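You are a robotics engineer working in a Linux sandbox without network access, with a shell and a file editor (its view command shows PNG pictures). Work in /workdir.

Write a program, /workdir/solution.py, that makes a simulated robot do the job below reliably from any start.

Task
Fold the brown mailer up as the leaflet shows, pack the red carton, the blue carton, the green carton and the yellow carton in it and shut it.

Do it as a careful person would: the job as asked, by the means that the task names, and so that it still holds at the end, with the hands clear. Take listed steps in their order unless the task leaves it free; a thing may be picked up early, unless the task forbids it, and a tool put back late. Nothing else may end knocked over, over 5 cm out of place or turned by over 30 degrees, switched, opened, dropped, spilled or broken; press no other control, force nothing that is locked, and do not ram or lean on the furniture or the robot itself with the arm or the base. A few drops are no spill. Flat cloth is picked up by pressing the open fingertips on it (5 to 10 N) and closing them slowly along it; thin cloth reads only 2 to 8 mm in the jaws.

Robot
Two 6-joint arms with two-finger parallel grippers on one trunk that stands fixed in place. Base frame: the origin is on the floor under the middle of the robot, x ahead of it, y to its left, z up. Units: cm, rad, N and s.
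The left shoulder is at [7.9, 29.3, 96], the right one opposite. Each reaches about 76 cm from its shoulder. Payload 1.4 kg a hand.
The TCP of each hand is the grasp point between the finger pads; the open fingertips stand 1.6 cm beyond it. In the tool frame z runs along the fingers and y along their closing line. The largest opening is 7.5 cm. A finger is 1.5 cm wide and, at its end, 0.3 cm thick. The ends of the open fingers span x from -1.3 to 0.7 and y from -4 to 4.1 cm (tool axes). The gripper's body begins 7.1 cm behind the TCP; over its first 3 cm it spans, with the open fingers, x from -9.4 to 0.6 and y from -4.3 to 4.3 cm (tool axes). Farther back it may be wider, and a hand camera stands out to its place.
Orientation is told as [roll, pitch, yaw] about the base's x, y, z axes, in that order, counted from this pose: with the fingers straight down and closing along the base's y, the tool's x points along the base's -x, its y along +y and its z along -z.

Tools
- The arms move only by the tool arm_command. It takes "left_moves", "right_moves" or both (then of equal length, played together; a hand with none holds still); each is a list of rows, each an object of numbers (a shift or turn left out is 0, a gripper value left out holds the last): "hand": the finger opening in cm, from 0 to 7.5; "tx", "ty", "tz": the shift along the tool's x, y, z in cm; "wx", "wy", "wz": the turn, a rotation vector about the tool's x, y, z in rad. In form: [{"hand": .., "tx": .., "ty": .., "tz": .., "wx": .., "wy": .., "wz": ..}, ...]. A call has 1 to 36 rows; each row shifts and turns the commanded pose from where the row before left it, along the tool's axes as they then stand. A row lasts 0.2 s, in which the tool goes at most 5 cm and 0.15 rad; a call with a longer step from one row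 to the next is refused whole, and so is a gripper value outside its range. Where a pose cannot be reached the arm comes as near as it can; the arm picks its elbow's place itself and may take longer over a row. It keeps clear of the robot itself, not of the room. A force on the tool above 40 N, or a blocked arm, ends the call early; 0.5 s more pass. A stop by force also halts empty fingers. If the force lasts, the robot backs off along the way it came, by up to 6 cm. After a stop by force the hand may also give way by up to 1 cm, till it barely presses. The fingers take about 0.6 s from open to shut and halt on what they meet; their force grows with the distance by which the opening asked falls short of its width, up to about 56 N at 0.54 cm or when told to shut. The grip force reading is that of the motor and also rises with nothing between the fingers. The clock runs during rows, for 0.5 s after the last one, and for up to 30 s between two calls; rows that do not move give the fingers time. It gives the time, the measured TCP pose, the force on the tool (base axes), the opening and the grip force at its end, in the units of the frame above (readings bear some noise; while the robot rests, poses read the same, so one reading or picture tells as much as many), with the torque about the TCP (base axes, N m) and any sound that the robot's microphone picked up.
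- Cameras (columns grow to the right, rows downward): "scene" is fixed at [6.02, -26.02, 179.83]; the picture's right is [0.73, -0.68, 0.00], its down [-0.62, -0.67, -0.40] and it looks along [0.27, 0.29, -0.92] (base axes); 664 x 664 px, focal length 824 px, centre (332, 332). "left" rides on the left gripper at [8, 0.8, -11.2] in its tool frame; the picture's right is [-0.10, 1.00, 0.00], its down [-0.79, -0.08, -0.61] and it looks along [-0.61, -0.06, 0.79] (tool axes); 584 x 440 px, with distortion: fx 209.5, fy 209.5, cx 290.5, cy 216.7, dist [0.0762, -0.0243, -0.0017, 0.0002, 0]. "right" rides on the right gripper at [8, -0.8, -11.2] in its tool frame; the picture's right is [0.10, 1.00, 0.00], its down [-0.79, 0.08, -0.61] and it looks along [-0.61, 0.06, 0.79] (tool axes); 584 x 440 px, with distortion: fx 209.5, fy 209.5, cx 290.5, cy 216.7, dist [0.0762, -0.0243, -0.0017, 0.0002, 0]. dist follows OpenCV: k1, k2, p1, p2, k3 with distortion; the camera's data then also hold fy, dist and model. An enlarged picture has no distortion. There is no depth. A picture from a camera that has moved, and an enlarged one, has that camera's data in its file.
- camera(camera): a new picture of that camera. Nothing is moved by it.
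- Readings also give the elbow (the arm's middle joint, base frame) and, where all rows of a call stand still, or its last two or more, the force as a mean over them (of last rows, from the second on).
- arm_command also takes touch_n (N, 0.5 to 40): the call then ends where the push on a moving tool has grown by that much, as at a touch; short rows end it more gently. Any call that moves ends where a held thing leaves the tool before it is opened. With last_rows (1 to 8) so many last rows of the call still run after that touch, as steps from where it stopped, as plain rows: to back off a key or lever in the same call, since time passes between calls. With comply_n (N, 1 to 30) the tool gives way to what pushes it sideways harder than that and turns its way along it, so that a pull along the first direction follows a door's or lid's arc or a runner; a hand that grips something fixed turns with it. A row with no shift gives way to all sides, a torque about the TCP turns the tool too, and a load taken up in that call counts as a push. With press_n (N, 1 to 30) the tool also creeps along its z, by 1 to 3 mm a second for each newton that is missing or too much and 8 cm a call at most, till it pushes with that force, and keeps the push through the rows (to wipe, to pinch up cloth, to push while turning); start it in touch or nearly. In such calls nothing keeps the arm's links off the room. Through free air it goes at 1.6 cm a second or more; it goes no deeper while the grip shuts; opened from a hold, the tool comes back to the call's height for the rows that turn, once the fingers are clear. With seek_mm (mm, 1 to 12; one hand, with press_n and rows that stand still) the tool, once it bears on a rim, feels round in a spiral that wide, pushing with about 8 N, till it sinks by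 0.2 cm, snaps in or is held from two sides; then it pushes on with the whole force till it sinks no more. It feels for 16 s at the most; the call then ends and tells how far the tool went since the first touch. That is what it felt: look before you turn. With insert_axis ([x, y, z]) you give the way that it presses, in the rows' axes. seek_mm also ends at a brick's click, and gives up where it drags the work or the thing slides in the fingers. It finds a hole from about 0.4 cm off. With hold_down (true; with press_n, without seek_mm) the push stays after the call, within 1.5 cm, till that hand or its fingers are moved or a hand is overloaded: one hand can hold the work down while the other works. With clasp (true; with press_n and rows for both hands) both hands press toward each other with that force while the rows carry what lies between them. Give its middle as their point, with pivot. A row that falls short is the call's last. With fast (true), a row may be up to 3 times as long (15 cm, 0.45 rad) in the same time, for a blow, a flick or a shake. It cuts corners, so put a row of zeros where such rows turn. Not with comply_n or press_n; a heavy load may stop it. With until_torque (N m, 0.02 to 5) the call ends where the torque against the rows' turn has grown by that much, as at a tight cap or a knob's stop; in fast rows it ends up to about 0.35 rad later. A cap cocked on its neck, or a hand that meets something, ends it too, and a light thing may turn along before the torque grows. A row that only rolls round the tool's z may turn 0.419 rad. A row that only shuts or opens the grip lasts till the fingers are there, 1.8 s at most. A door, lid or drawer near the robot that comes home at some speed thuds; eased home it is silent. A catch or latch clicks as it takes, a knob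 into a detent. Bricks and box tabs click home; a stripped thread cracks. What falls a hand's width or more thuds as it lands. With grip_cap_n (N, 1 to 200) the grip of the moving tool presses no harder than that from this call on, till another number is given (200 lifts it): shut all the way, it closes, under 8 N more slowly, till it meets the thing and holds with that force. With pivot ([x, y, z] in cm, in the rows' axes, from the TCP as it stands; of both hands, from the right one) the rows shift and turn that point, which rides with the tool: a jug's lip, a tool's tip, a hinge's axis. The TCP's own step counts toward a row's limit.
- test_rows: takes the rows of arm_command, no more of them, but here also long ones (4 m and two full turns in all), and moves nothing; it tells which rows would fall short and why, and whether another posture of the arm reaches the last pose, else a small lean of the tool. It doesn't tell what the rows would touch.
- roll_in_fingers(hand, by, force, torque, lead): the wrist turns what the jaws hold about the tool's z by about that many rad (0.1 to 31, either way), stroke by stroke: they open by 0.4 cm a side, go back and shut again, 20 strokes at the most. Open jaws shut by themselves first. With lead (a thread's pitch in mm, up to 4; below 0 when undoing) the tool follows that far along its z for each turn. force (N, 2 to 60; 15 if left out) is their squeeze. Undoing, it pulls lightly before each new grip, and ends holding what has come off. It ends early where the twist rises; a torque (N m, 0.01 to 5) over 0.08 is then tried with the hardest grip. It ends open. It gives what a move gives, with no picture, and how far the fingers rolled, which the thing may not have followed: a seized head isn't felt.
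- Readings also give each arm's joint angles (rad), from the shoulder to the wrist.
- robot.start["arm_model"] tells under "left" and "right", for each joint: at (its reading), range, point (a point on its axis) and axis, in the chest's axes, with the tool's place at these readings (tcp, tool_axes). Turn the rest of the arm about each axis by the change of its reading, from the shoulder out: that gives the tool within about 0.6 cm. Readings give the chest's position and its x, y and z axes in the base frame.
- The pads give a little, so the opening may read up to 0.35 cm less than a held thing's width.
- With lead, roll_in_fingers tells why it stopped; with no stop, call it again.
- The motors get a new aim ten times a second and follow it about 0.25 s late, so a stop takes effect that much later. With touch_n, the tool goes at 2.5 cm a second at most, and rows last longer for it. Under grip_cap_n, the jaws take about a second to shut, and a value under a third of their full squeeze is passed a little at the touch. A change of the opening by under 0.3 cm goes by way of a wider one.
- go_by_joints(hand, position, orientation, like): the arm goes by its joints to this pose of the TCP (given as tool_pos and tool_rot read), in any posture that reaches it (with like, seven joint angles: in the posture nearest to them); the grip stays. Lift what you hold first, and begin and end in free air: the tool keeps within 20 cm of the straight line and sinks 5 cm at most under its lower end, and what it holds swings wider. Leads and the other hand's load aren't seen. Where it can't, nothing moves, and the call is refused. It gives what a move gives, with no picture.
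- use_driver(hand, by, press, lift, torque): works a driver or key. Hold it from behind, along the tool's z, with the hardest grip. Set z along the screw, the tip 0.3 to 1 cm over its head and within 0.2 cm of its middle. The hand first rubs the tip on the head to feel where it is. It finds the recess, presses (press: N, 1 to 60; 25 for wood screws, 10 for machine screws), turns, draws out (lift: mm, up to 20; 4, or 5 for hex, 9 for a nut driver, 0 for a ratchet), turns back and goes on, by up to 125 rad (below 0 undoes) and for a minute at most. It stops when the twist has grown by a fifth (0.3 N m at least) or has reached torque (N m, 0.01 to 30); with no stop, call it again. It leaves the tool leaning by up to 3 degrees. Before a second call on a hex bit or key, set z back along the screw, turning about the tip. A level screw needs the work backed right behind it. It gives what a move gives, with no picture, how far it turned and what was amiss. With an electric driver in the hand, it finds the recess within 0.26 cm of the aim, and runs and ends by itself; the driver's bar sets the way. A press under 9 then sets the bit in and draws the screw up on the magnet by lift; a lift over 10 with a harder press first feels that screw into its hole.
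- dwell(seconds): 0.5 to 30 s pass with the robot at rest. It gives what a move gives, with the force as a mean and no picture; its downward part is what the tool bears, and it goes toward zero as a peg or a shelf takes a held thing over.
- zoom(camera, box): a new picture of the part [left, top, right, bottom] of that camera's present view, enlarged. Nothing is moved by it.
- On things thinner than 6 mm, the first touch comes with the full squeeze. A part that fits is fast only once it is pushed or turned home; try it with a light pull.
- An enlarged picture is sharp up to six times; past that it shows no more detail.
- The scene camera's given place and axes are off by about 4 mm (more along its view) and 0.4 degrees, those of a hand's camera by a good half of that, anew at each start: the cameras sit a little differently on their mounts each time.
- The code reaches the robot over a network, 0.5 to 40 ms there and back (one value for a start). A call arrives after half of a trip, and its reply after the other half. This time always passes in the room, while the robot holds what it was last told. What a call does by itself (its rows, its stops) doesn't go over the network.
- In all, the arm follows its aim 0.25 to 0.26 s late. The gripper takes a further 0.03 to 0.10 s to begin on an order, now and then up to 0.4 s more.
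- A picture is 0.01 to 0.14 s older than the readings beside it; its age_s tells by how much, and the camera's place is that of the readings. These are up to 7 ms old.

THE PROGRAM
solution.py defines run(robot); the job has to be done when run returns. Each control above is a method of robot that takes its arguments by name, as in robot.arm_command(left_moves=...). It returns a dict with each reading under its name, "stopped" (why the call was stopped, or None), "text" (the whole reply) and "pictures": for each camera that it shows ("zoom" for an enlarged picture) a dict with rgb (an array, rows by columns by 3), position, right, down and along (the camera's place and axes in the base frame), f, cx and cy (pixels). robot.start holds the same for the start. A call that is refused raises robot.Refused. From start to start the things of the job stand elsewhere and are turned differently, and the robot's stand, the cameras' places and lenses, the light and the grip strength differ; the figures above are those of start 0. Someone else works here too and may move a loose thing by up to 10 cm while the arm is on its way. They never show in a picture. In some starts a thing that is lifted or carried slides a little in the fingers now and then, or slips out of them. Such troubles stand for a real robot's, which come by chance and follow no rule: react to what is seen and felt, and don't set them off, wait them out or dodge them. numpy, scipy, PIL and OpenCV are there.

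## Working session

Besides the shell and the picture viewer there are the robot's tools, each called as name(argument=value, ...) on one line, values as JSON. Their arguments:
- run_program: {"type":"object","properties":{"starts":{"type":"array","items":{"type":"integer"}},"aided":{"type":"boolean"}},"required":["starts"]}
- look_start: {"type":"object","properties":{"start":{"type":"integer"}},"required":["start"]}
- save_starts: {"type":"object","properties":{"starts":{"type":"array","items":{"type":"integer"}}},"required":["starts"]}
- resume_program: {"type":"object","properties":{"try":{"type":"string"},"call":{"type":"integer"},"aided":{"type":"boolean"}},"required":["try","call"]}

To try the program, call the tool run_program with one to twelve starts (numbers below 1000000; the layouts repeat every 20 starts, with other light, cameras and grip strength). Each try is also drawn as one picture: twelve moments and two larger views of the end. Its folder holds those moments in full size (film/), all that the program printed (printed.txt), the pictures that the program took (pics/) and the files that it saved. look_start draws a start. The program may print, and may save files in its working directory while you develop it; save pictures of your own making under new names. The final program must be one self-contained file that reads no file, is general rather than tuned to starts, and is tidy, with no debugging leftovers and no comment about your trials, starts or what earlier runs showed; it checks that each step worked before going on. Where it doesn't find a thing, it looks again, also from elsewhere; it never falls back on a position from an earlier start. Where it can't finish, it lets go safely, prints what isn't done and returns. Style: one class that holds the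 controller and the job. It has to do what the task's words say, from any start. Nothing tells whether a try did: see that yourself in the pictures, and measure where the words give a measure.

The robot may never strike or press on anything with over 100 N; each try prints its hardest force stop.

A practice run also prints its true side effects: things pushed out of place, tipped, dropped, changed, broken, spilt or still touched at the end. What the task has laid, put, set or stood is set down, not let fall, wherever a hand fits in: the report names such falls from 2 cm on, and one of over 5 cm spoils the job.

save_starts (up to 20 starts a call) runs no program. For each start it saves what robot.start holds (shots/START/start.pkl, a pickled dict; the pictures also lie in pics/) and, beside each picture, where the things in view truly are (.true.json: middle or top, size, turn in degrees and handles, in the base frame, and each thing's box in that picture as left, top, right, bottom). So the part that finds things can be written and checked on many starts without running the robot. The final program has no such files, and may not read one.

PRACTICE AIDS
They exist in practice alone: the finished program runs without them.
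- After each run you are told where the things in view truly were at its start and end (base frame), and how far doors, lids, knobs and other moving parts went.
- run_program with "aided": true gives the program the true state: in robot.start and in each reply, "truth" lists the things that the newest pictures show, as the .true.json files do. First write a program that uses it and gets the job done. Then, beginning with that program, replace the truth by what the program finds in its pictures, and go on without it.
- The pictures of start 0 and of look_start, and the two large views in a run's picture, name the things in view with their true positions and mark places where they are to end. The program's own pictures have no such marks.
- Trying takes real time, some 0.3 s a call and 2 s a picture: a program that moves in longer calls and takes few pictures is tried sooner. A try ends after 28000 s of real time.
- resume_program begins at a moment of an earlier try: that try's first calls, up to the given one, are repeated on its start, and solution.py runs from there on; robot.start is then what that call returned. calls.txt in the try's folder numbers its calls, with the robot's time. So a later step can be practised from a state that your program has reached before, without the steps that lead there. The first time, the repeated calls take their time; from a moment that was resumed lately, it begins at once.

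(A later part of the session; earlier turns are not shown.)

```bash
cd /workdir; p(){ awk "/-- locking the $2/{f=1} /-- raising the left|MARK 6/{if(f)exit} f" runs/$1/log.txt | grep -E "seat_tab|click|look|roll_wall" | tail -n +$3 | head -$4 | sed -E 's/ box [-0-9.,]+\/[0-9]+//; s/^[0-9]+ [0-9]+ //; s/seat_tab . //' | cut -c1-90 | tr '\n' '|'; echo; echo; }; p 076_start10 left 9 52; p 079_start44 left 9 34; p 085_start116 left 9 30; p 085_start116 right 9 24;  p 085_start138 right 9 14
```

```text
roll_wall l @-2.4,7.6,2.5 e0.2,-0.5,0.2 F-2,1,3 w3.10  Li=48|roll_wall l @-2.4,7.9,2.2 e0.3,-0.3,0.1 F1,-0,2 w2.58  Li=59|@-2.4,8.5,2.5 e0.2,-0.9,0.0 F-1,5,1 w1.98  Lt=94 Li=68|@-2.4,8.5,2.8 e0.3,-0.3,-0.0 F2,-2,-6 w0.87  Lt=70 Li=110|@-2.4,8.5,2.8 e0.3,-0.3,0.1 F2,-2,-2 w1.45  Li=105|@-2.4,8.5,2.0 e0.3,-0.2,0.0 F-1,-2,4 w0.90  Li=109|@-2.4,8.5,2.0 e0.3,-0.4,0.0 F1,-2,18 w0.90 |@-2.4,8.5,2.0 e0.1,-0.3,-0.1 F1,-2,22 w0.90 |@-2.4,8.5,2.0 e0.1,-0.4,-0.1 F1,-2,25 w0.90 |@-2.4,8.5,2.0 e0.3,-0.1,-0.0 F-1,-0,1 w1.37  Lt=75 Li=104|@-2.4,8.5,2.0 e0.2,-0.2,-0.0 F2,-2,3 w0.87 |@-2.4,8.5,2.0 e0.3,-0.3,-0.0 F-1,0,10 w0.87 |@-2.4,8.5,2.0 e0.3,-0.4,-0.0 F0,-1,12 w0.87 |@-2.4,8.5,2.0 e0.3,-0.3,-0.1 F-1,-1,15 w0.87 |@-2.4,8.5,2.0 e0.2,-0.2,-0.1 F-1,0,-0 w1.36  Lt=78 Li=102|@-2.4,8.5,2.0 e0.3,-0.2,-0.1 F-1,-0,1 w0.89 |@-2.4,8.5,2.0 e0.2,-0.4,-0.1 F0,-1,17 w0.89 |  !! out of reach, approached as far as the arm can: row 3 (row 3: the arm would meet the |@-2.3,8.0,1.9 e-0.6,0.5,-0.4 F2,-2,21 w0.89  Lt=81|  look 439 36.7,2.4,2.6 [Lo=89] [Lt=60] [Li=111] | err -0.0,0.0,-0.4 Lt-21 Li+13|  look 447 37.1,2.4,-0.2 | err -0.1,0.3,-1.2 Li+13|@-2.4,8.5,2.3 e-0.0,-0.1,-0.0 F-1,-1,0 w0.87 |@-2.4,8.5,2.3 e-0.0,-0.0,-0.0 F2,-3,-2 w1.36 |@-2.4,8.5,2.0 e-0.0,-0.1,0.1 F-4,3,5 w0.91 |@-2.4,8.5,2.0 e0.0,-0.4,0.0 F-0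,-1,20 w0.91 |@-2.4,8.5,2.0 e-0.1,-0.3,-0.0 F-2,-0,24 w0.91  Lt=83|@-2.4,8.5,2.0 e-0.2,-0.3,-0.2 F-2,-0,25 w0.91 |@-2.4,8.5,2.0 e-0.2,-0.1,-0.1 F-1,2,1 w1.42  Li=95|@-2.4,8.5,2.0 e-0.2,-0.2,-0.1 F-2,2,-0 w0.89 |@-2.4,8.5,2.0 e-0.1,-0.3,-0.1 F2,-3,9 w0.89 |@-2.4,8.5,2.0 e-0.1,-0.3,-0.1 F-2,-0,11 w0.89 |@-2.4,8.5,2.0 e-0.2,-0.4,-0.1 F-2,1,12 w0.89 |@-2.4,8.5,2.0 e-0.2,-0.2,-0.1 F-3,2,0 w1.39 |@-2.4,8.5,2.0 e-0.2,-0.2,-0.1 F1,-0,-0 w0.86 |@-2.4,8.5,2.0 e-0.1,-0.4,-0.1 F-1,-1,18 w0.86 |@-2.6,8.1,1.8 e-0.6,0.5,-0.4 F0,-2,24 w0.86 |  look 476 36.7,2.4,2.4 [Lo=89] [Lt=60] [Li=111] | err -0.1,0.1,-0.6 Lt-24 Li+16|  look 484 37.1,2.4,0.1 | err -0.1,0.2,-0.9 Li+16|@-2.4,8.5,2.2 e-0.2,-0.2,-0.0 F-0,-3,1 w0.83 |@-2.4,8.5,2.2 e-0.2,-0.1,-0.0 F-1,0,-0 w1.39 |@-2.4,8.5,2.0 e-0.2,-0.2,0.0 F-2,2,10 w0.92 |@-2.4,8.5,2.0 e-0.1,-0.4,0.1 F-3,-2,19 w0.92 |@-2.4,8.5,2.0 e-0.3,-0.4,-0.1 F-3,0,25 w0.92 |@-2.4,8.5,2.0 e-0.4,-0.4,-0.2 F-0,-2,25 w0.92 |@-2.4,8.5,2.0 e-0.2,-0.0,-0.1 F-0,-2,0 w1.42 |@-2.4,8.5,2.0 e-0.2,-0.2,-0.1 F1,-1,1 w0.92 |@-2.4,8.5,2.0 e-0.2,-0.3,-0.1 F1,-1,10 w0.92 |@-2.4,8.5,2.0 e-0.2,-0.4,-0.1 F-1,0,13 w0.92 |@-2.4,8.5,2.0 e-0.2,-0.4,-0.1 F-1,1,13 w0.92 |@-2.4,8.5,2.0 e-0.0,-0.3,-0.1 F-1,2,1 w1.41 |@-2.4,8.5,2.0 e-0.0,-0.3,-0.1 F1,-2,3 w0.87 |@-2.4,8.5,2.0 e-0.2,-0.3,-0.2 F1,-2,20 w0.87 |

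roll_wall l @-2.4,7.6,2.5 e0.1,-0.2,0.1 F-3,2,4 w2.89  Li=51|roll_wall l @-2.4,7.9,2.2 e0.2,-0.1,0.2 F-0,-1,4 w2.57  Li=58|@-2.4,8.5,2.5 e0.1,-0.7,-0.1 F-1,6,-0 w1.97  Lt=94 Li=68|@-2.4,8.5,2.8 e0.1,-0.2,-0.1 F4,-2,-2 w0.86  Lt=68 Li=112|@-2.4,8.5,2.8 e0.2,-0.2,0.0 F0,-0,-2 w1.38  Lt=73 Li=100|@-2.4,8.5,2.0 e0.3,-0.2,0.3 F-1,-0,12 w1.19  Lt=70 Li=106|@-2.4,8.5,2.0 e0.3,-0.2,-0.1 F1,-2,13 w0.97  Li=108|@-2.4,8.5,2.0 e0.3,-0.2,-0.2 F2,-1,15 w0.96 |@-2.4,8.5,2.0 e0.4,-0.2,-0.3 F2,-1,14 w0.97 |@-2.4,8.5,2.0 e0.1,-0.2,-0.2 F1,-0,-2 w1.43  Li=105|@-2.4,8.5,2.0 e0.1,-0.1,-0.3 F-0,1,-0 w0.88  Li=112|@-2.4,8.5,2.0 e0.2,-0.1,-0.2 F3,-3,6 w0.88 |@-2.4,8.5,2.0 e0.2,-0.2,-0.3 F-2,1,9 w0.88 |@-2.4,8.5,2.0 e0.2,-0.1,-0.3 F2,-2,11 w0.88 |@-2.4,8.5,2.0 e0.2,-0.1,-0.2 F-0,-1,-1 w1.40  Li=104|@-2.4,8.5,2.0 e0.3,0.0,-0.2 F-3,-1,0 w0.87  Li=110|@-2.4,8.5,2.0 e0.1,-0.2,-0.2 F3,-3,15 w0.87 |@-2.4,8.5,2.0 e-0.0,-0.1,-0.4 F0,-0,24 w0.87 |@-2.4,8.5,2.0 e-0.0,0.1,-0.5 F1,-1,24 w0.87 |@-2.4,8.5,2.0 e0.2,-0.1,-0.2 F-0,0,0 w0.87 |@-2.4,8.5,2.0 e0.2,-0.1,-0.2 F0,-0,-0 w2.95 |  WIDE look 452 6|  look 452 37.0,-1.8,-0.3 [Lo=92] [Lt=76] [Li=100] | err 0.1,-0.1,-0.3 Lo+2? Lt+6? Li-7|@-2.4,8.5,2.2 e-0.2,0.1,-0.1 F1,-3,1 w0.83  Lt=67 Li=113|@-2.4,8.5,2.2 e-0.1,-0.1,-0.1 F0,-2,-0 w1.44  Lt=70 Li=103|@-2.4,8.5,2.0 e-0.2,0.1,-0.0 F-3,3,5 w0.90  Li=108|  !!  heard: click|@-2.4,8.5,2.0 e-0.1,-0.1,-0.2 F-1,1,18 w0.91  Lt=81 Li=99|@-2.4,8.5,2.0 e-0.2,0.1,-0.2 F-4,4,4 w0.91 |@-2.4,8.5,2.0 e-0.1,0.0,-0.2 F-1,3,0 w3.00 |  look 468 36.8,-1.7,-0.5 [Lo=90] [Lt=80] [Li=99] | err -0.2,-0.0,-0.5|

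roll_wall l @-2.4,7.9,2.2 e0.3,-0.1,0.0 F-2,2,4 w2.55  Li=57|@-2.4,8.5,2.3 e0.1,-0.6,-0.1 F-1,5,2 w2.03  Lt=96 Li=65|@-2.4,8.5,2.6 e0.2,-0.1,-0.1 F-1,1,-3 w0.86  Lt=68 Li=112|@-2.4,8.5,2.6 e0.3,-0.2,0.0 F0,0,0 w1.39  Lt=72 Li=101|@-2.4,8.5,2.0 e0.3,0.0,0.1 F-3,2,10 w0.88  Lt=70 Li=110|@-2.4,8.5,2.0 e0.4,-0.0,0.1 F0,-0,22 w0.88 |@-2.4,8.5,2.0 e0.1,0.1,-0.1 F-0,1,25 w0.88  Lt=72 Li=108|@-2.4,8.5,2.0 e0.1,0.2,-0.3 F1,0,25 w0.88 |@-2.4,8.5,2.0 e0.3,0.2,-0.1 F-1,-1,2 w1.38  Lt=75 Li=104|@-2.4,8.5,2.0 e0.2,0.1,-0.1 F2,-2,4 w0.88 |@-2.4,8.5,2.0 e0.2,-0.0,-0.1 F0,2,11 w0.88 |@-2.4,8.5,2.0 e0.2,-0.1,-0.1 F0,-1,18 w0.88  Lt=78|@-2.4,8.5,2.0 e0.3,0.0,-0.1 F-1,0,19 w0.88 |@-2.4,8.5,2.0 e0.2,0.1,-0.1 F-1,1,1 w1.38  Li=102|@-2.4,8.5,2.0 e0.3,0.1,-0.2 F-1,1,2 w0.87 |@-2.4,8.5,2.0 e0.1,0.1,-0.3 F-2,0,22 w0.87 |@-2.4,8.5,2.0 e-0.0,0.2,-0.5 F3,-1,25 w0.87 |@-2.4,8.5,2.0 e-0.0,0.2,-0.6 F0,0,24 w0.87 |@-2.4,8.5,2.0 e0.2,0.1,-0.2 F-1,1,3 w0.87 |@-2.4,8.5,2.0 e0.3,0.1,-0.2 F-1,1,2 w2.99 |  look 399 37.1,-1.0,-0.2 [Lo=89] [Lt=80] [Li=98] | err -0.0,-0.1,0.5 Li-2|@-2.4,8.5,2.2 e0.0,0.1,-0.1 F1,-3,4 w0.86 |@-2.4,8.5,2.2 e0.1,0.1,-0.1 F1,-1,0 w1.35 |  !!  heard: click|@-2.4,8.5,2.0 e0.0,0.1,-0.2 F-2,1,4 w0.91  Lt=80|@-2.4,8.5,2.0 e0.0,0.1,-0.2 F-2,1,3 w0.91 |@-2.4,8.5,2.0 e0.0,0.1,-0.2 F-2,2,2 w3.02  Li=99|  look 410 37.1,-0.9,-0.2 [Lo=90] [Lt=80] [Li=99] | err 0.0,0.0,0.5|

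roll_wall r @-2.4,7.6,2.5 e0.1,-0.1,0.1 F-2,2,4 w2.98  Ri=48|roll_wall r @-2.4,7.9,2.2 e0.1,0.1,0.0 F0,-0,6 w2.27  Ri=60|@-2.4,8.5,2.3 e0.1,-0.4,0.1 F-2,4,4 w1.71  Rt=80 Ri=86|@-2.4,8.5,2.7 e0.1,0.0,-0.1 F-1,1,-6 w0.86  Rt=69 Ri=111|@-2.4,8.5,2.7 e0.1,-0.0,-0.1 F2,-2,-1 w1.69  Ri=105|@-2.4,8.5,2.0 e0.1,0.2,-0.0 F-2,2,7 w0.85  B=87 Rt=72 Ri=108|@-2.4,8.5,2.0 e0.0,0.1,-0.0 F2,-0,19 w0.85 |@-2.4,8.5,2.0 e-0.1,0.3,-0.2 F-1,1,24 w0.85 |@-2.4,8.5,2.0 e-0.2,0.4,-0.3 F-1,0,24 w0.85 |@-2.4,8.5,2.0 e0.1,0.3,-0.1 F-1,1,2 w1.38  Rt=76 Ri=103|@-2.4,8.5,2.0 e0.1,0.2,-0.1 F-1,1,3 w0.86 |@-2.4,8.5,2.0 e0.1,0.1,-0.1 F2,-1,12 w0.86 |@-2.4,8.5,2.0 e0.1,0.1,-0.1 F-1,1,15 w0.86 |@-2.4,8.5,2.0 e0.0,0.1,-0.1 F1,-1,18 w0.86 |@-2.4,8.5,2.0 e0.0,0.2,-0.1 F0,0,1 w1.38 |@-2.4,8.5,2.0 e0.1,0.2,-0.1 F-2,3,1 w0.92  Rt=79|  !!  heard: click|@-2.4,8.5,2.0 e0.0,0.2,-0.1 F-0,-0,20 w0.92  Ri=100|@-2.4,8.5,2.0 e0.1,0.1,-0.1 F0,0,3 w0.92 |@-2.4,8.5,2.0 e0.2,0.1,-0.1 F-3,3,1 w3.01 |  look 342 36.8,-0.7,0.4 [Ro=90] [Rt=80] [Ri=99] | err -0.1,0.0,0.0|

roll_wall r @-2.4,7.6,2.5 e0.2,-0.2,0.2 F-3,1,3 w3.06  Ri=48|roll_wall r @-2.4,7.9,2.2 e0.3,-0.1,0.1 F-1,-0,3 w2.49  Ri=58|@-2.4,8.5,2.4 e0.3,-0.0,0.1 F3,-2,4 w0.87  Rt=70 Ri=110|@-2.4,8.5,2.4 e0.3,0.1,0.1 F1,-0,1 w1.45 |@-2.4,8.5,2.0 e0.1,-0.0,-0.1 F-3,3,6 w0.93 |  !!  heard: click|@-2.4,8.5,2.0 e0.1,0.0,-0.2 F1,0,12 w0.93  Rt=80 Ri=100|@-2.4,8.5,2.0 e0.1,-0.1,-0.2 F0,3,0 w0.93 |@-2.4,8.5,2.0 e0.1,0.0,-0.2 F0,-0,-1 w3.02 |  look 319 37.0,-8.4,0.3 [Ro=90] [Rt=80] [Ri=99] | err -0.1,-0.1,-0.4|
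```

```bash
cd /workdir && ls && wc -l src/*.py && diff -r src src_v085 | head -60
```

```text
dev
pics
runs
shots
solution.py
src
src_v074
src_v076
src_v077
src_v079
src_v085
start0
   196 src/a_head.py
   121 src/a_model.py
   279 src/a_see.py
   267 src/b_ctrl.py
    11 src/build.py
   236 src/c_see.py
   327 src/d_fold.py
   202 src/e_pack.py
   124 src/f_lid.py
   146 src/g_job.py
   151 src/z_dev.py
  2060 total
diff -r src/g_job.py src_v085/g_job.py
95c95,96
<             waiting = [colour for colour in COLOURS if not self.is_packed(self.cartons[colour])]
---
>             waiting = sorted((colour for colour in COLOURS if not self.is_packed(self.cartons[colour])),
>                              key=lambda colour: self.cartons[colour].pose[0])
98c99
<             if not any(self.handle_carton(colour, action) for colour in waiting for action in (self.pack, self.fetch)):
---
>             if not any(self.handle_carton(colour, action) for action in (self.pack, self.fetch) for colour in waiting):
```

```bash
cd /workdir && cat src/g_job.py src/e_pack.py
```

```text
    # ------------------------------------------------------------------ the job

    def recover(self):
        """Lets go and takes both hands clear, from wherever trouble has left them."""
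        for s in self.leaving_order():
            self.escape(s)

    def until(self, what, done, action, s, *hinges, tries=4):
        """Repeats an action of one hand until a look at some hinges shows that it has worked."""
        for attempt in range(tries):
            if done():
                return
            try:
                action(attempt)
                self.withdraw(s)
            except InterruptedError as trouble:
                print(f'{what}: {trouble}')
                self.recover()
            self.look(*hinges)
        if not done():
            raise RuntimeError(f'{what} did not work')

    def set_crease(self, s, hinge, action, angle, least, wanted, most):
        """Bends a hinge to an angle, and farther each time, until it comes to rest at `least` or more."""
        def bend(attempt):
            nonlocal angle
            if attempt and self.fold[hinge] > least - 25:
                angle = min(angle + (wanted - self.fold[hinge]) / 0.62, most)
            action(angle)
        name = hinge if isinstance(hinge, str) else f'{NAME[hinge[1]]} {hinge[0]}'
        self.until(f'folding the {name}', lambda: self.fold[hinge] >= least, bend, s, hinge)

    def handle_carton(self, colour, action):
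        """Does something with a carton and looks where it lies then.  Gives False if it is out of reach."""
        before = self.cartons[colour].pose
        try:
            if not action(colour):
                return False
            self.free_hands()
            self.find_cartons([colour])
        except InterruptedError as trouble:
            print(f'moving the {colour} carton: {trouble}')
            self.recover()
            self.look()
            self.find_cartons()
        self.confirmed = colour if np.linalg.norm((self.cartons[colour].pose - before)[:2]) < 1 else None
        return True

    def make_room(self):
        self.free_hands()
        for colour in 5 * COLOURS:
            if self.in_the_way(self.cartons[colour], self.work):
                self.handle_carton(colour, self.clear_away)

    def near_hand(self):
        """The hand toward which the mailer lies or is turned."""
        return LEFT if self.box[1] + 3 * self.box[2] > 0 else RIGHT

    def lead_hand(self):
        """The hand that gets at its back ear more easily."""
        def cost(s):
            pry = Way(vec(7.3, 15.5, 0.3), stance(inward=15), 4)
            return self.strain(s, pry) + self.to_base(s, pry).p[0] / 5 - 5 * min(self.room(s, pry, None), 1)
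        return min(SIDES, key=cost)

    def raise_back(self):
        s = self.lead
        self.until('lifting the back wall', lambda: self.fold['back'] > 22,
                   lambda attempt: self.lift_back(s, attempt), s, 'back', ('back ear', s), tries=12)
        s = self.near_hand()
        self.set_crease(s, 'back', lambda angle: self.fold_back(s, angle), 151, 84.5, 88, 162)

    def raise_front(self):
        s = self.near_hand()
        self.until('lifting the front wall', lambda: self.fold['front'] > 30, lambda _: self.lift_front(s), s, 'front')
        s = self.near_hand()
        self.set_crease(s, 'front', lambda angle: self.fold_front(s, angle), 148, 84, 88, 162)

    def fold_ears(self):
        for s, wall in product(SIDES, END):
            self.set_crease(s, (wall + ' ear', s), lambda angle: self.fold_ear(s, wall, angle),
                            140 + 5 * END[wall], 60, 78, 160)

    def fold_sides(self):
        for s in SIDES[::-1]:
            self.until(f'raising the {NAME[s]} wall', lambda: self.fold['outer', s] > 25, lambda _: self.raise_flap(s),
                       s, ('outer', s))
            self.until(f'locking the {NAME[s]} wall', lambda: s in self.latched, lambda _: self.lock_side(s),
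                       s, ('outer', s), ('top', s), ('inner', s), tries=6)

    def pack_cartons(self):
        self.free_hands()
        self.find_cartons()
        for _ in range(24):
            waiting = [colour for colour in COLOURS if not self.is_packed(self.cartons[colour])]
            if not waiting:
                return
            if not any(self.handle_carton(colour, action) for colour in waiting for action in (self.pack, self.fetch)):
                self.make_way(waiting)
        raise RuntimeError('the cartons could not all be packed')

    def fold_flaps(self):
        self.work[0] = min(self.work[0], self.leaflet[0] - 22)
        self.set_crease(LEFT, 'tuck', lambda angle: self.fold_tuck(LEFT, angle), 96, 50, 58, 108)
        for s in SIDES:
            self.set_crease(s, ('wing', s), lambda angle: self.fold_wing(s, angle), 163, 85, 93, 170)

    def shut(self):
        s = self.near_hand()
        self.until('lowering the lid', lambda: self.fold['lid'] > 18, lambda _: self.lower_lid(s), s, 'lid', 'tuck')
        self.until('tucking the lid in', lambda: self.fold['lid'] > 62, lambda _: self.tuck_in(s),
                   s, 'lid', 'tuck', tries=6)
        self.press_lid(s)
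        self.withdraw(s)
        self.look('lid', 'tuck')
        if self.fold['lid'] < 86:
            raise InterruptedError('the lid has sprung open')

    def steps(self):
        return [('find the mailer and the cartons', self.survey), ('make room', self.make_room),
                ('raise the back wall', self.raise_back), ('raise the front wall', self.raise_front),
                ('fold the ears in', self.fold_ears), ('lock the side walls', self.fold_sides),
                ('pack the cartons', self.pack_cartons), ('fold the wings and the tuck', self.fold_flaps),
                ('shut the lid', self.shut)]

    def run(self):
        steps, setbacks = self.steps(), 0
        while steps and setbacks < 6:
            try:
                if setbacks:
                    self.recover()
                steps[0][1]()
                steps, setbacks = steps[1:], 0
            except (InterruptedError, self.robot.Refused) as trouble:
                print(f'{steps[0][0]}: {trouble}')
                setbacks += 1
            except RuntimeError as trouble:
                print(f'Giving up: {trouble}.')
                break
        with suppress(RuntimeError, self.robot.Refused):
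            self.recover()
        print(f'Not done: {", ".join(name for name, _ in steps)}.' if steps else 'The mailer is folded, packed and shut.')


def run(robot):
    MailerJob(robot).run()
    # ------------------------------------------------------------------ cartons

    def obstacles(self, but):
        """Blocks that a hand must keep out of: robot, leaflet, mailer and all cartons but one."""
        x, y = self.leaflet
        blocks = [BEAM] + [Block(vec(x + 10 + z / 4, y, 0), vec(20, LEAFLET + 1, z + 5)) for z in range(0, 30, 5)]
        blocks += [carton for colour, carton in self.cartons.items() if colour != but]
        if self.fold['back'] > 45:
            lid = self.box + self.on_lid(self.fold['lid'])[0] * vec(cos(self.box[2]), sin(self.box[2]), 0)
            blocks += [Block(self.box, vec(11.5, 19, 6.3)), Block(lid, vec(2.5, 25.5, 15)), Block(lid, vec(3.5, 16, 21))]
        return blocks

    def room(self, s, way, colour):
        """How far a hand at a waypoint, with its load and its wrist's motor, is from everything but one carton."""
        p, R, grip, _ = self.to_base(s, way)
        load = corners(0, vec(CARTON[0], grip, CARTON[2]) / 2 * (self.arm[s].holds in COLOURS))
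        motor = corners(R @ vec(-4.4, 0, -19) + 6.2 * unit(U - R[0, 2] * R[:, 2]), 2.5)
        points = p + np.r_[hand_points(grip) @ R.T, load @ R.T, motor]
        return min(gap(points, block) for block in self.obstacles(colour))

    def route(self, s, start, goal, colour):
        """Waypoints that take a hand to a goal, round the side of the mailer if need be, and the room they leave."""
        def room(ways):
            return min(self.room(s, between(a, b, part), colour)
                       for a, b in zip([start] + ways, ways) for part in (0.2, 0.4, 0.6, 0.8, 1))
        routes = [[goal]] + [[way._replace(p=vec(way.p[0], max(way.p[1], v), way.p[2])) for way in (start, goal)] + [goal]
                             for v in (17, 20, 23, 26)]
        return max(((ways, min(room(ways), 0.8)) for ways in routes), key=lambda pair: pair[1])

    def can_reach(self, s, way, colour, strain):
        """Whether a hand gets to a waypoint at a carton without winding up its wrist, touching or straining."""
        x, y, _ = self.to_base(s, way).R[:, 1]
        return (-165 < np.degrees(np.arctan2(-s * x, y)) < 80 and self.room(s, way, colour) > 0.3
                and self.strain(s, way) < strain
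                and self.route(s, self.lookout(s), way._replace(p=way.p + 5 * Z), colour)[1] > 0)

    def grasp(self, s, colour, carton, packing):
        """The best grasp by which a hand can take a carton, if there is one.  Only some will do for packing."""
        middle = self.to_box(s, frame(carton.pose)[0]).p + max(carton.size[2] - 1.15, 0.8) * Z
        yaw = s * (carton.pose[2] - self.box[2])
        if packing:
            choices = product((0,), (0,), (20, 12, 28, 35), (0, 180))
        else:
            choices = product((0, 15, -15), (0, 12, -12, 24, -24), (15, 30, 0, 40, 46, -15), (0, 180, 90, 270))
        for roll, skew, lean, side in choices:
            across = carton.size[0 if side % 180 else 1]
            if across > 6 and (roll or abs(skew) > 15):
                continue
            R = turn(z=yaw + side + skew) @ stance(0, lean, roll)
            for grip in (min(across + 2.6, 7.5), across + 1.2):
                way = Way(middle + abs(sin(roll)) * Z, R, grip)
                if self.can_reach(s, way, colour, 2 if packing else 5):
                    return way
        return None

    def pick(self, s, colour, grasp):
        """Grasps a carton where the hand's own camera shows it, and lifts it a little."""
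        if grasp.p[1] < 0:
            self.park(-s)
        self.approach(s, *self.route(s, self.lookout(s), grasp._replace(p=grasp.p + 5 * Z), colour)[0])
        self.go(s, Way(), wait=0.6)
        misfit, seen = self.see_carton(s, colour, self.cartons[colour])
        if misfit < 0.2:
            moved = seen.pose - self.cartons[colour].pose
            if np.linalg.norm(moved[:2]) > (3 if colour == self.confirmed else 1.8) or abs(sin(moved[2])) > 0.2:
                raise InterruptedError(f'the {colour} carton is not where it was')
            grasp = grasp._replace(p=self.to_box(s, frame(seen.pose)[0]).p + grasp.p[2] * Z)
        elif colour != self.confirmed:
            raise InterruptedError(f'the hand does not see the {colour} carton clearly')
        self.go(s, Way(grasp.p + 2.5 * Z), grasp, step=1.3)
        self.go(s, Way(grip=0), wait=0.8, grip_cap_n=25)
        if self.width(s) < 1.5:
            raise InterruptedError(f'the fingers missed the {colour} carton')
        self.arm[s].holds = colour
        lifted = Way(grasp.p + 3 * Z, grasp.R, self.width(s))
        self.go(s, Way(lifted.p), step=1.2, carrying=True)
        return lifted

    def bring(self, s, colour, start, goal, *onward):
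        """Carries a carton low over the table to a goal, and on through further waypoints."""
        if goal.p[1] < 0:
            self.park(-s)
        ways = *self.route(s, start, goal._replace(grip=start.grip), colour)[0], *onward
        self.go(s, *[Way(way.p, way.R) for way in ways], step=2.5, carrying=True)

    def put_down(self, s, way):
        """Sets the held carton down, on whatever it meets first, and opens the fingers a little."""
        with suppress(InterruptedError):
            self.go(s, Way(way.p, way.R), step=0.5, carrying=True, touch_n=20)
        self.go(s, Way(grip=min(self.width(s) + 0.85, 7.5)), wait=0.4, grip_cap_n=200)
        self.arm[s].holds, self.arm[s].trail = None, []

    def shift_carton(self, colour, spots):
        """Moves a carton to the first of some spots where it can be picked up well for packing."""
        carton = self.cartons[colour]
        for s in self.hands_for(colour):
            grasp = self.grasp(s, colour, carton, False)
            for spot, spin in product(spots if grasp else (), (0, -30, 30, -60, 60, -90, 90)):
                there = Block(vec(*spot, carton.pose[2] + s * spin), carton.size)
                place = Way(self.to_box(s, frame(there.pose)[0]).p + (grasp.p[2] + 0.1) * Z,
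                            turn(z=spin) @ grasp.R, grasp.grip)
                if (min(gap(block_points(there), block) for block in self.obstacles(colour)) > 1
                        and self.can_reach(s, place, colour, 3) and self.grasp(s, colour, there, True)):
                    self.bring(s, colour, self.pick(s, colour, grasp), place._replace(p=place.p + 3 * Z))
                    self.arm[s].way_out = [Way(place.p + 7 * Z)]
                    self.put_down(s, place)
                    self.cartons[colour] = there
                    return True
        return False

    def hands_for(self, colour):
        """Both hands, the one on a carton's side of the mailer first."""
        return SIDES if self.to_box(LEFT, frame(self.cartons[colour].pose)[0]).p[1] > 0 else SIDES[::-1]

    def first_place(self, work):
        """Where the back wall is raised: short of the work place, and askew, if the leaflet leaves the hand no room."""
        x = np.clip(self.leaflet[0] - 27.5, 32, work[0])
        return vec(x, work[1], np.copysign(4 * max(x + 27.5 - self.leaflet[0], 0), self.box[2]))

    def in_the_way(self, block, work):
        """Whether the blank would meet a block on its way to a work place, or the hands there."""
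        points = block_points(block)
        first = self.first_place(work)
        poses = (self.box + first) / 2, first, (first + work) / 2, work
        blocks = [Block(pose, size) for pose in poses for size in (vec(10.6, 41.2, 3), vec(19, 26.5, 3))]
        by_ear = self.to_base(self.lead, Way(vec(8.2, 14.4, 0))).p
        blocks += [Block(work, vec(7, 45, 3)), Block(vec(*by_ear[:2], self.box[2]), vec(5.5, 4, 3))]
        return min(gap(points, other) for other in blocks) < 0.5

    def choose_work_place(self):
        """Picks where to fold: well on the table, square to the robot and, if possible, clear of the cartons."""
        nearest = max(37.0, self.box[0] - 4.5)
        places = [vec(min(x, self.leaflet[0] - 19), y, 0) for x in (nearest, nearest + 1.5)
                  for y in np.linspace(self.table[0, 1] + 17.5, self.table[1, 1] - 17.5, 15)]
        self.work = min(places, key=lambda place: place[0] + 0.05 * place[1] ** 2 + 0.1 * abs(place[1] - self.box[1])
                        + 4 * sum(self.in_the_way(carton, place) for carton in self.cartons.values()))

    def clear_away(self, colour):
        """Moves a carton out of the work place, to the nearest free spot."""
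        carton, (origin, axes) = self.cartons[colour], frame(self.box)
        blank = [(origin + panel.outline @ axes.T)[:, :2].astype('f4') for panel in PANELS.values()]
        spots = [vec(x, y) for x, y in product(*[np.arange(low + 2.5, high - 2.4, 1.0) for low, high in self.table.T])
                 if max(cv2.pointPolygonTest(outline, (x, y), True) for outline in blank) < -4
                 and not self.in_the_way(Block(vec(x, y, 0), vec(7.5, 7.5, 2)), self.work)]
        return self.shift_carton(colour, sorted(spots, key=lambda spot: np.linalg.norm(spot - carton.pose[:2]))[:60])

    def is_packed(self, carton):
        u, v, _ = self.to_box(LEFT, frame(carton.pose)[0]).p
        return abs(u) < 4.8 and abs(v) < 7.5

    def pack(self, colour):
        """Puts a carton in the next free quarter of the box, if it lies well for that."""
        carton = self.cartons[colour]
        for s in self.hands_for(colour):
            grasp = self.grasp(s, colour, carton, True)
            if grasp:
                break
        else:
            return False
        slots = [(2.2, 3.65, 16), (-1.8, 3.65, 2), (2.2, -3.65, 16), (-1.8, -3.65, 2)]
        for other in filter(self.is_packed, self.cartons.values()):
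            taken = self.to_box(s, frame(other.pose)[0]).p[:2]
            slots.remove(min(slots, key=lambda slot: np.linalg.norm((taken - slot[:2]) * (1, 2))))
        u, v, ahead = slots[0]
        lean = np.degrees(np.arccos(-grasp.R[2, 2]))
        level, R, low = stance(-90, 0, lean), stance(-90, ahead, lean), grasp.p[2]
        beside, over = Way(vec(-1.5, 15.5, low + 7.3), level), Way(vec(min(u, -0.3), v, low + 7.3), R)
        lifted = self.pick(s, colour, grasp)
        self.look()
        self.bring(s, colour, lifted, Way(vec(-1.5, 16.5, low + 3), level), beside, over)
        self.arm[s].way_out = [Way(vec(u, v, low) + 4 * turn(y=-ahead) @ Z), over, beside]
        self.settle(s, Way(vec(u - 0.03 * ahead, v, low + 2.9)), step=1.2, carrying=True)
        self.put_down(s, Way(vec(u, v, low + CARD + 0.35), R))
        self.cartons[colour] = Block(vec(*self.to_base(s, Way(vec(u, v, 0))).p[:2], self.box[2] + 90), carton.size)
        return True

    def fetch(self, colour):
        """Brings a carton beside the box, if it can be reached."""
        s = self.hands_for(colour)[0]
        return self.shift_carton(colour, [self.to_base(s, Way(vec(u, v, 0))).p[:2]
                                          for v in (16, 18) for u in (0, -3, 3, 12)])

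    def make_way(self, colours):
        """Slides the box as little as it takes for a hand to reach one of some cartons."""
        def clearance(place):
            return min(gap(block_points(self.cartons[colour]), Block(place, vec(11, 18.5, 3))) for colour in colours)

        def helps(place):
            trial = copy(self)
            trial.box = place
            return (self.table[0, 1] + 13 < place[1] < self.table[1, 1] - 13
                    and place[0] > max(self.table[0, 0] + 7, 30)
                    and min(clearance(place), clearance((self.box + place) / 2)) > min(clearance(self.box), 0.5)
                    and any(trial.grasp(s, colour, self.cartons[colour], False) for s in SIDES for colour in colours))
        shifts = sorted(product((-6, -3, 0, 3), (-8, -4, 0, 4, 8), (0,)), key=np.linalg.norm)[1:]
        self.work = next(filter(helps, self.box * (U + V) + shifts), None)
        if self.work is None:
            raise RuntimeError(f'the {colours[0]} carton cannot be reached')
        self.hold_front(self.near_hand())
        self.free_hands()
        self.find_cartons()
```

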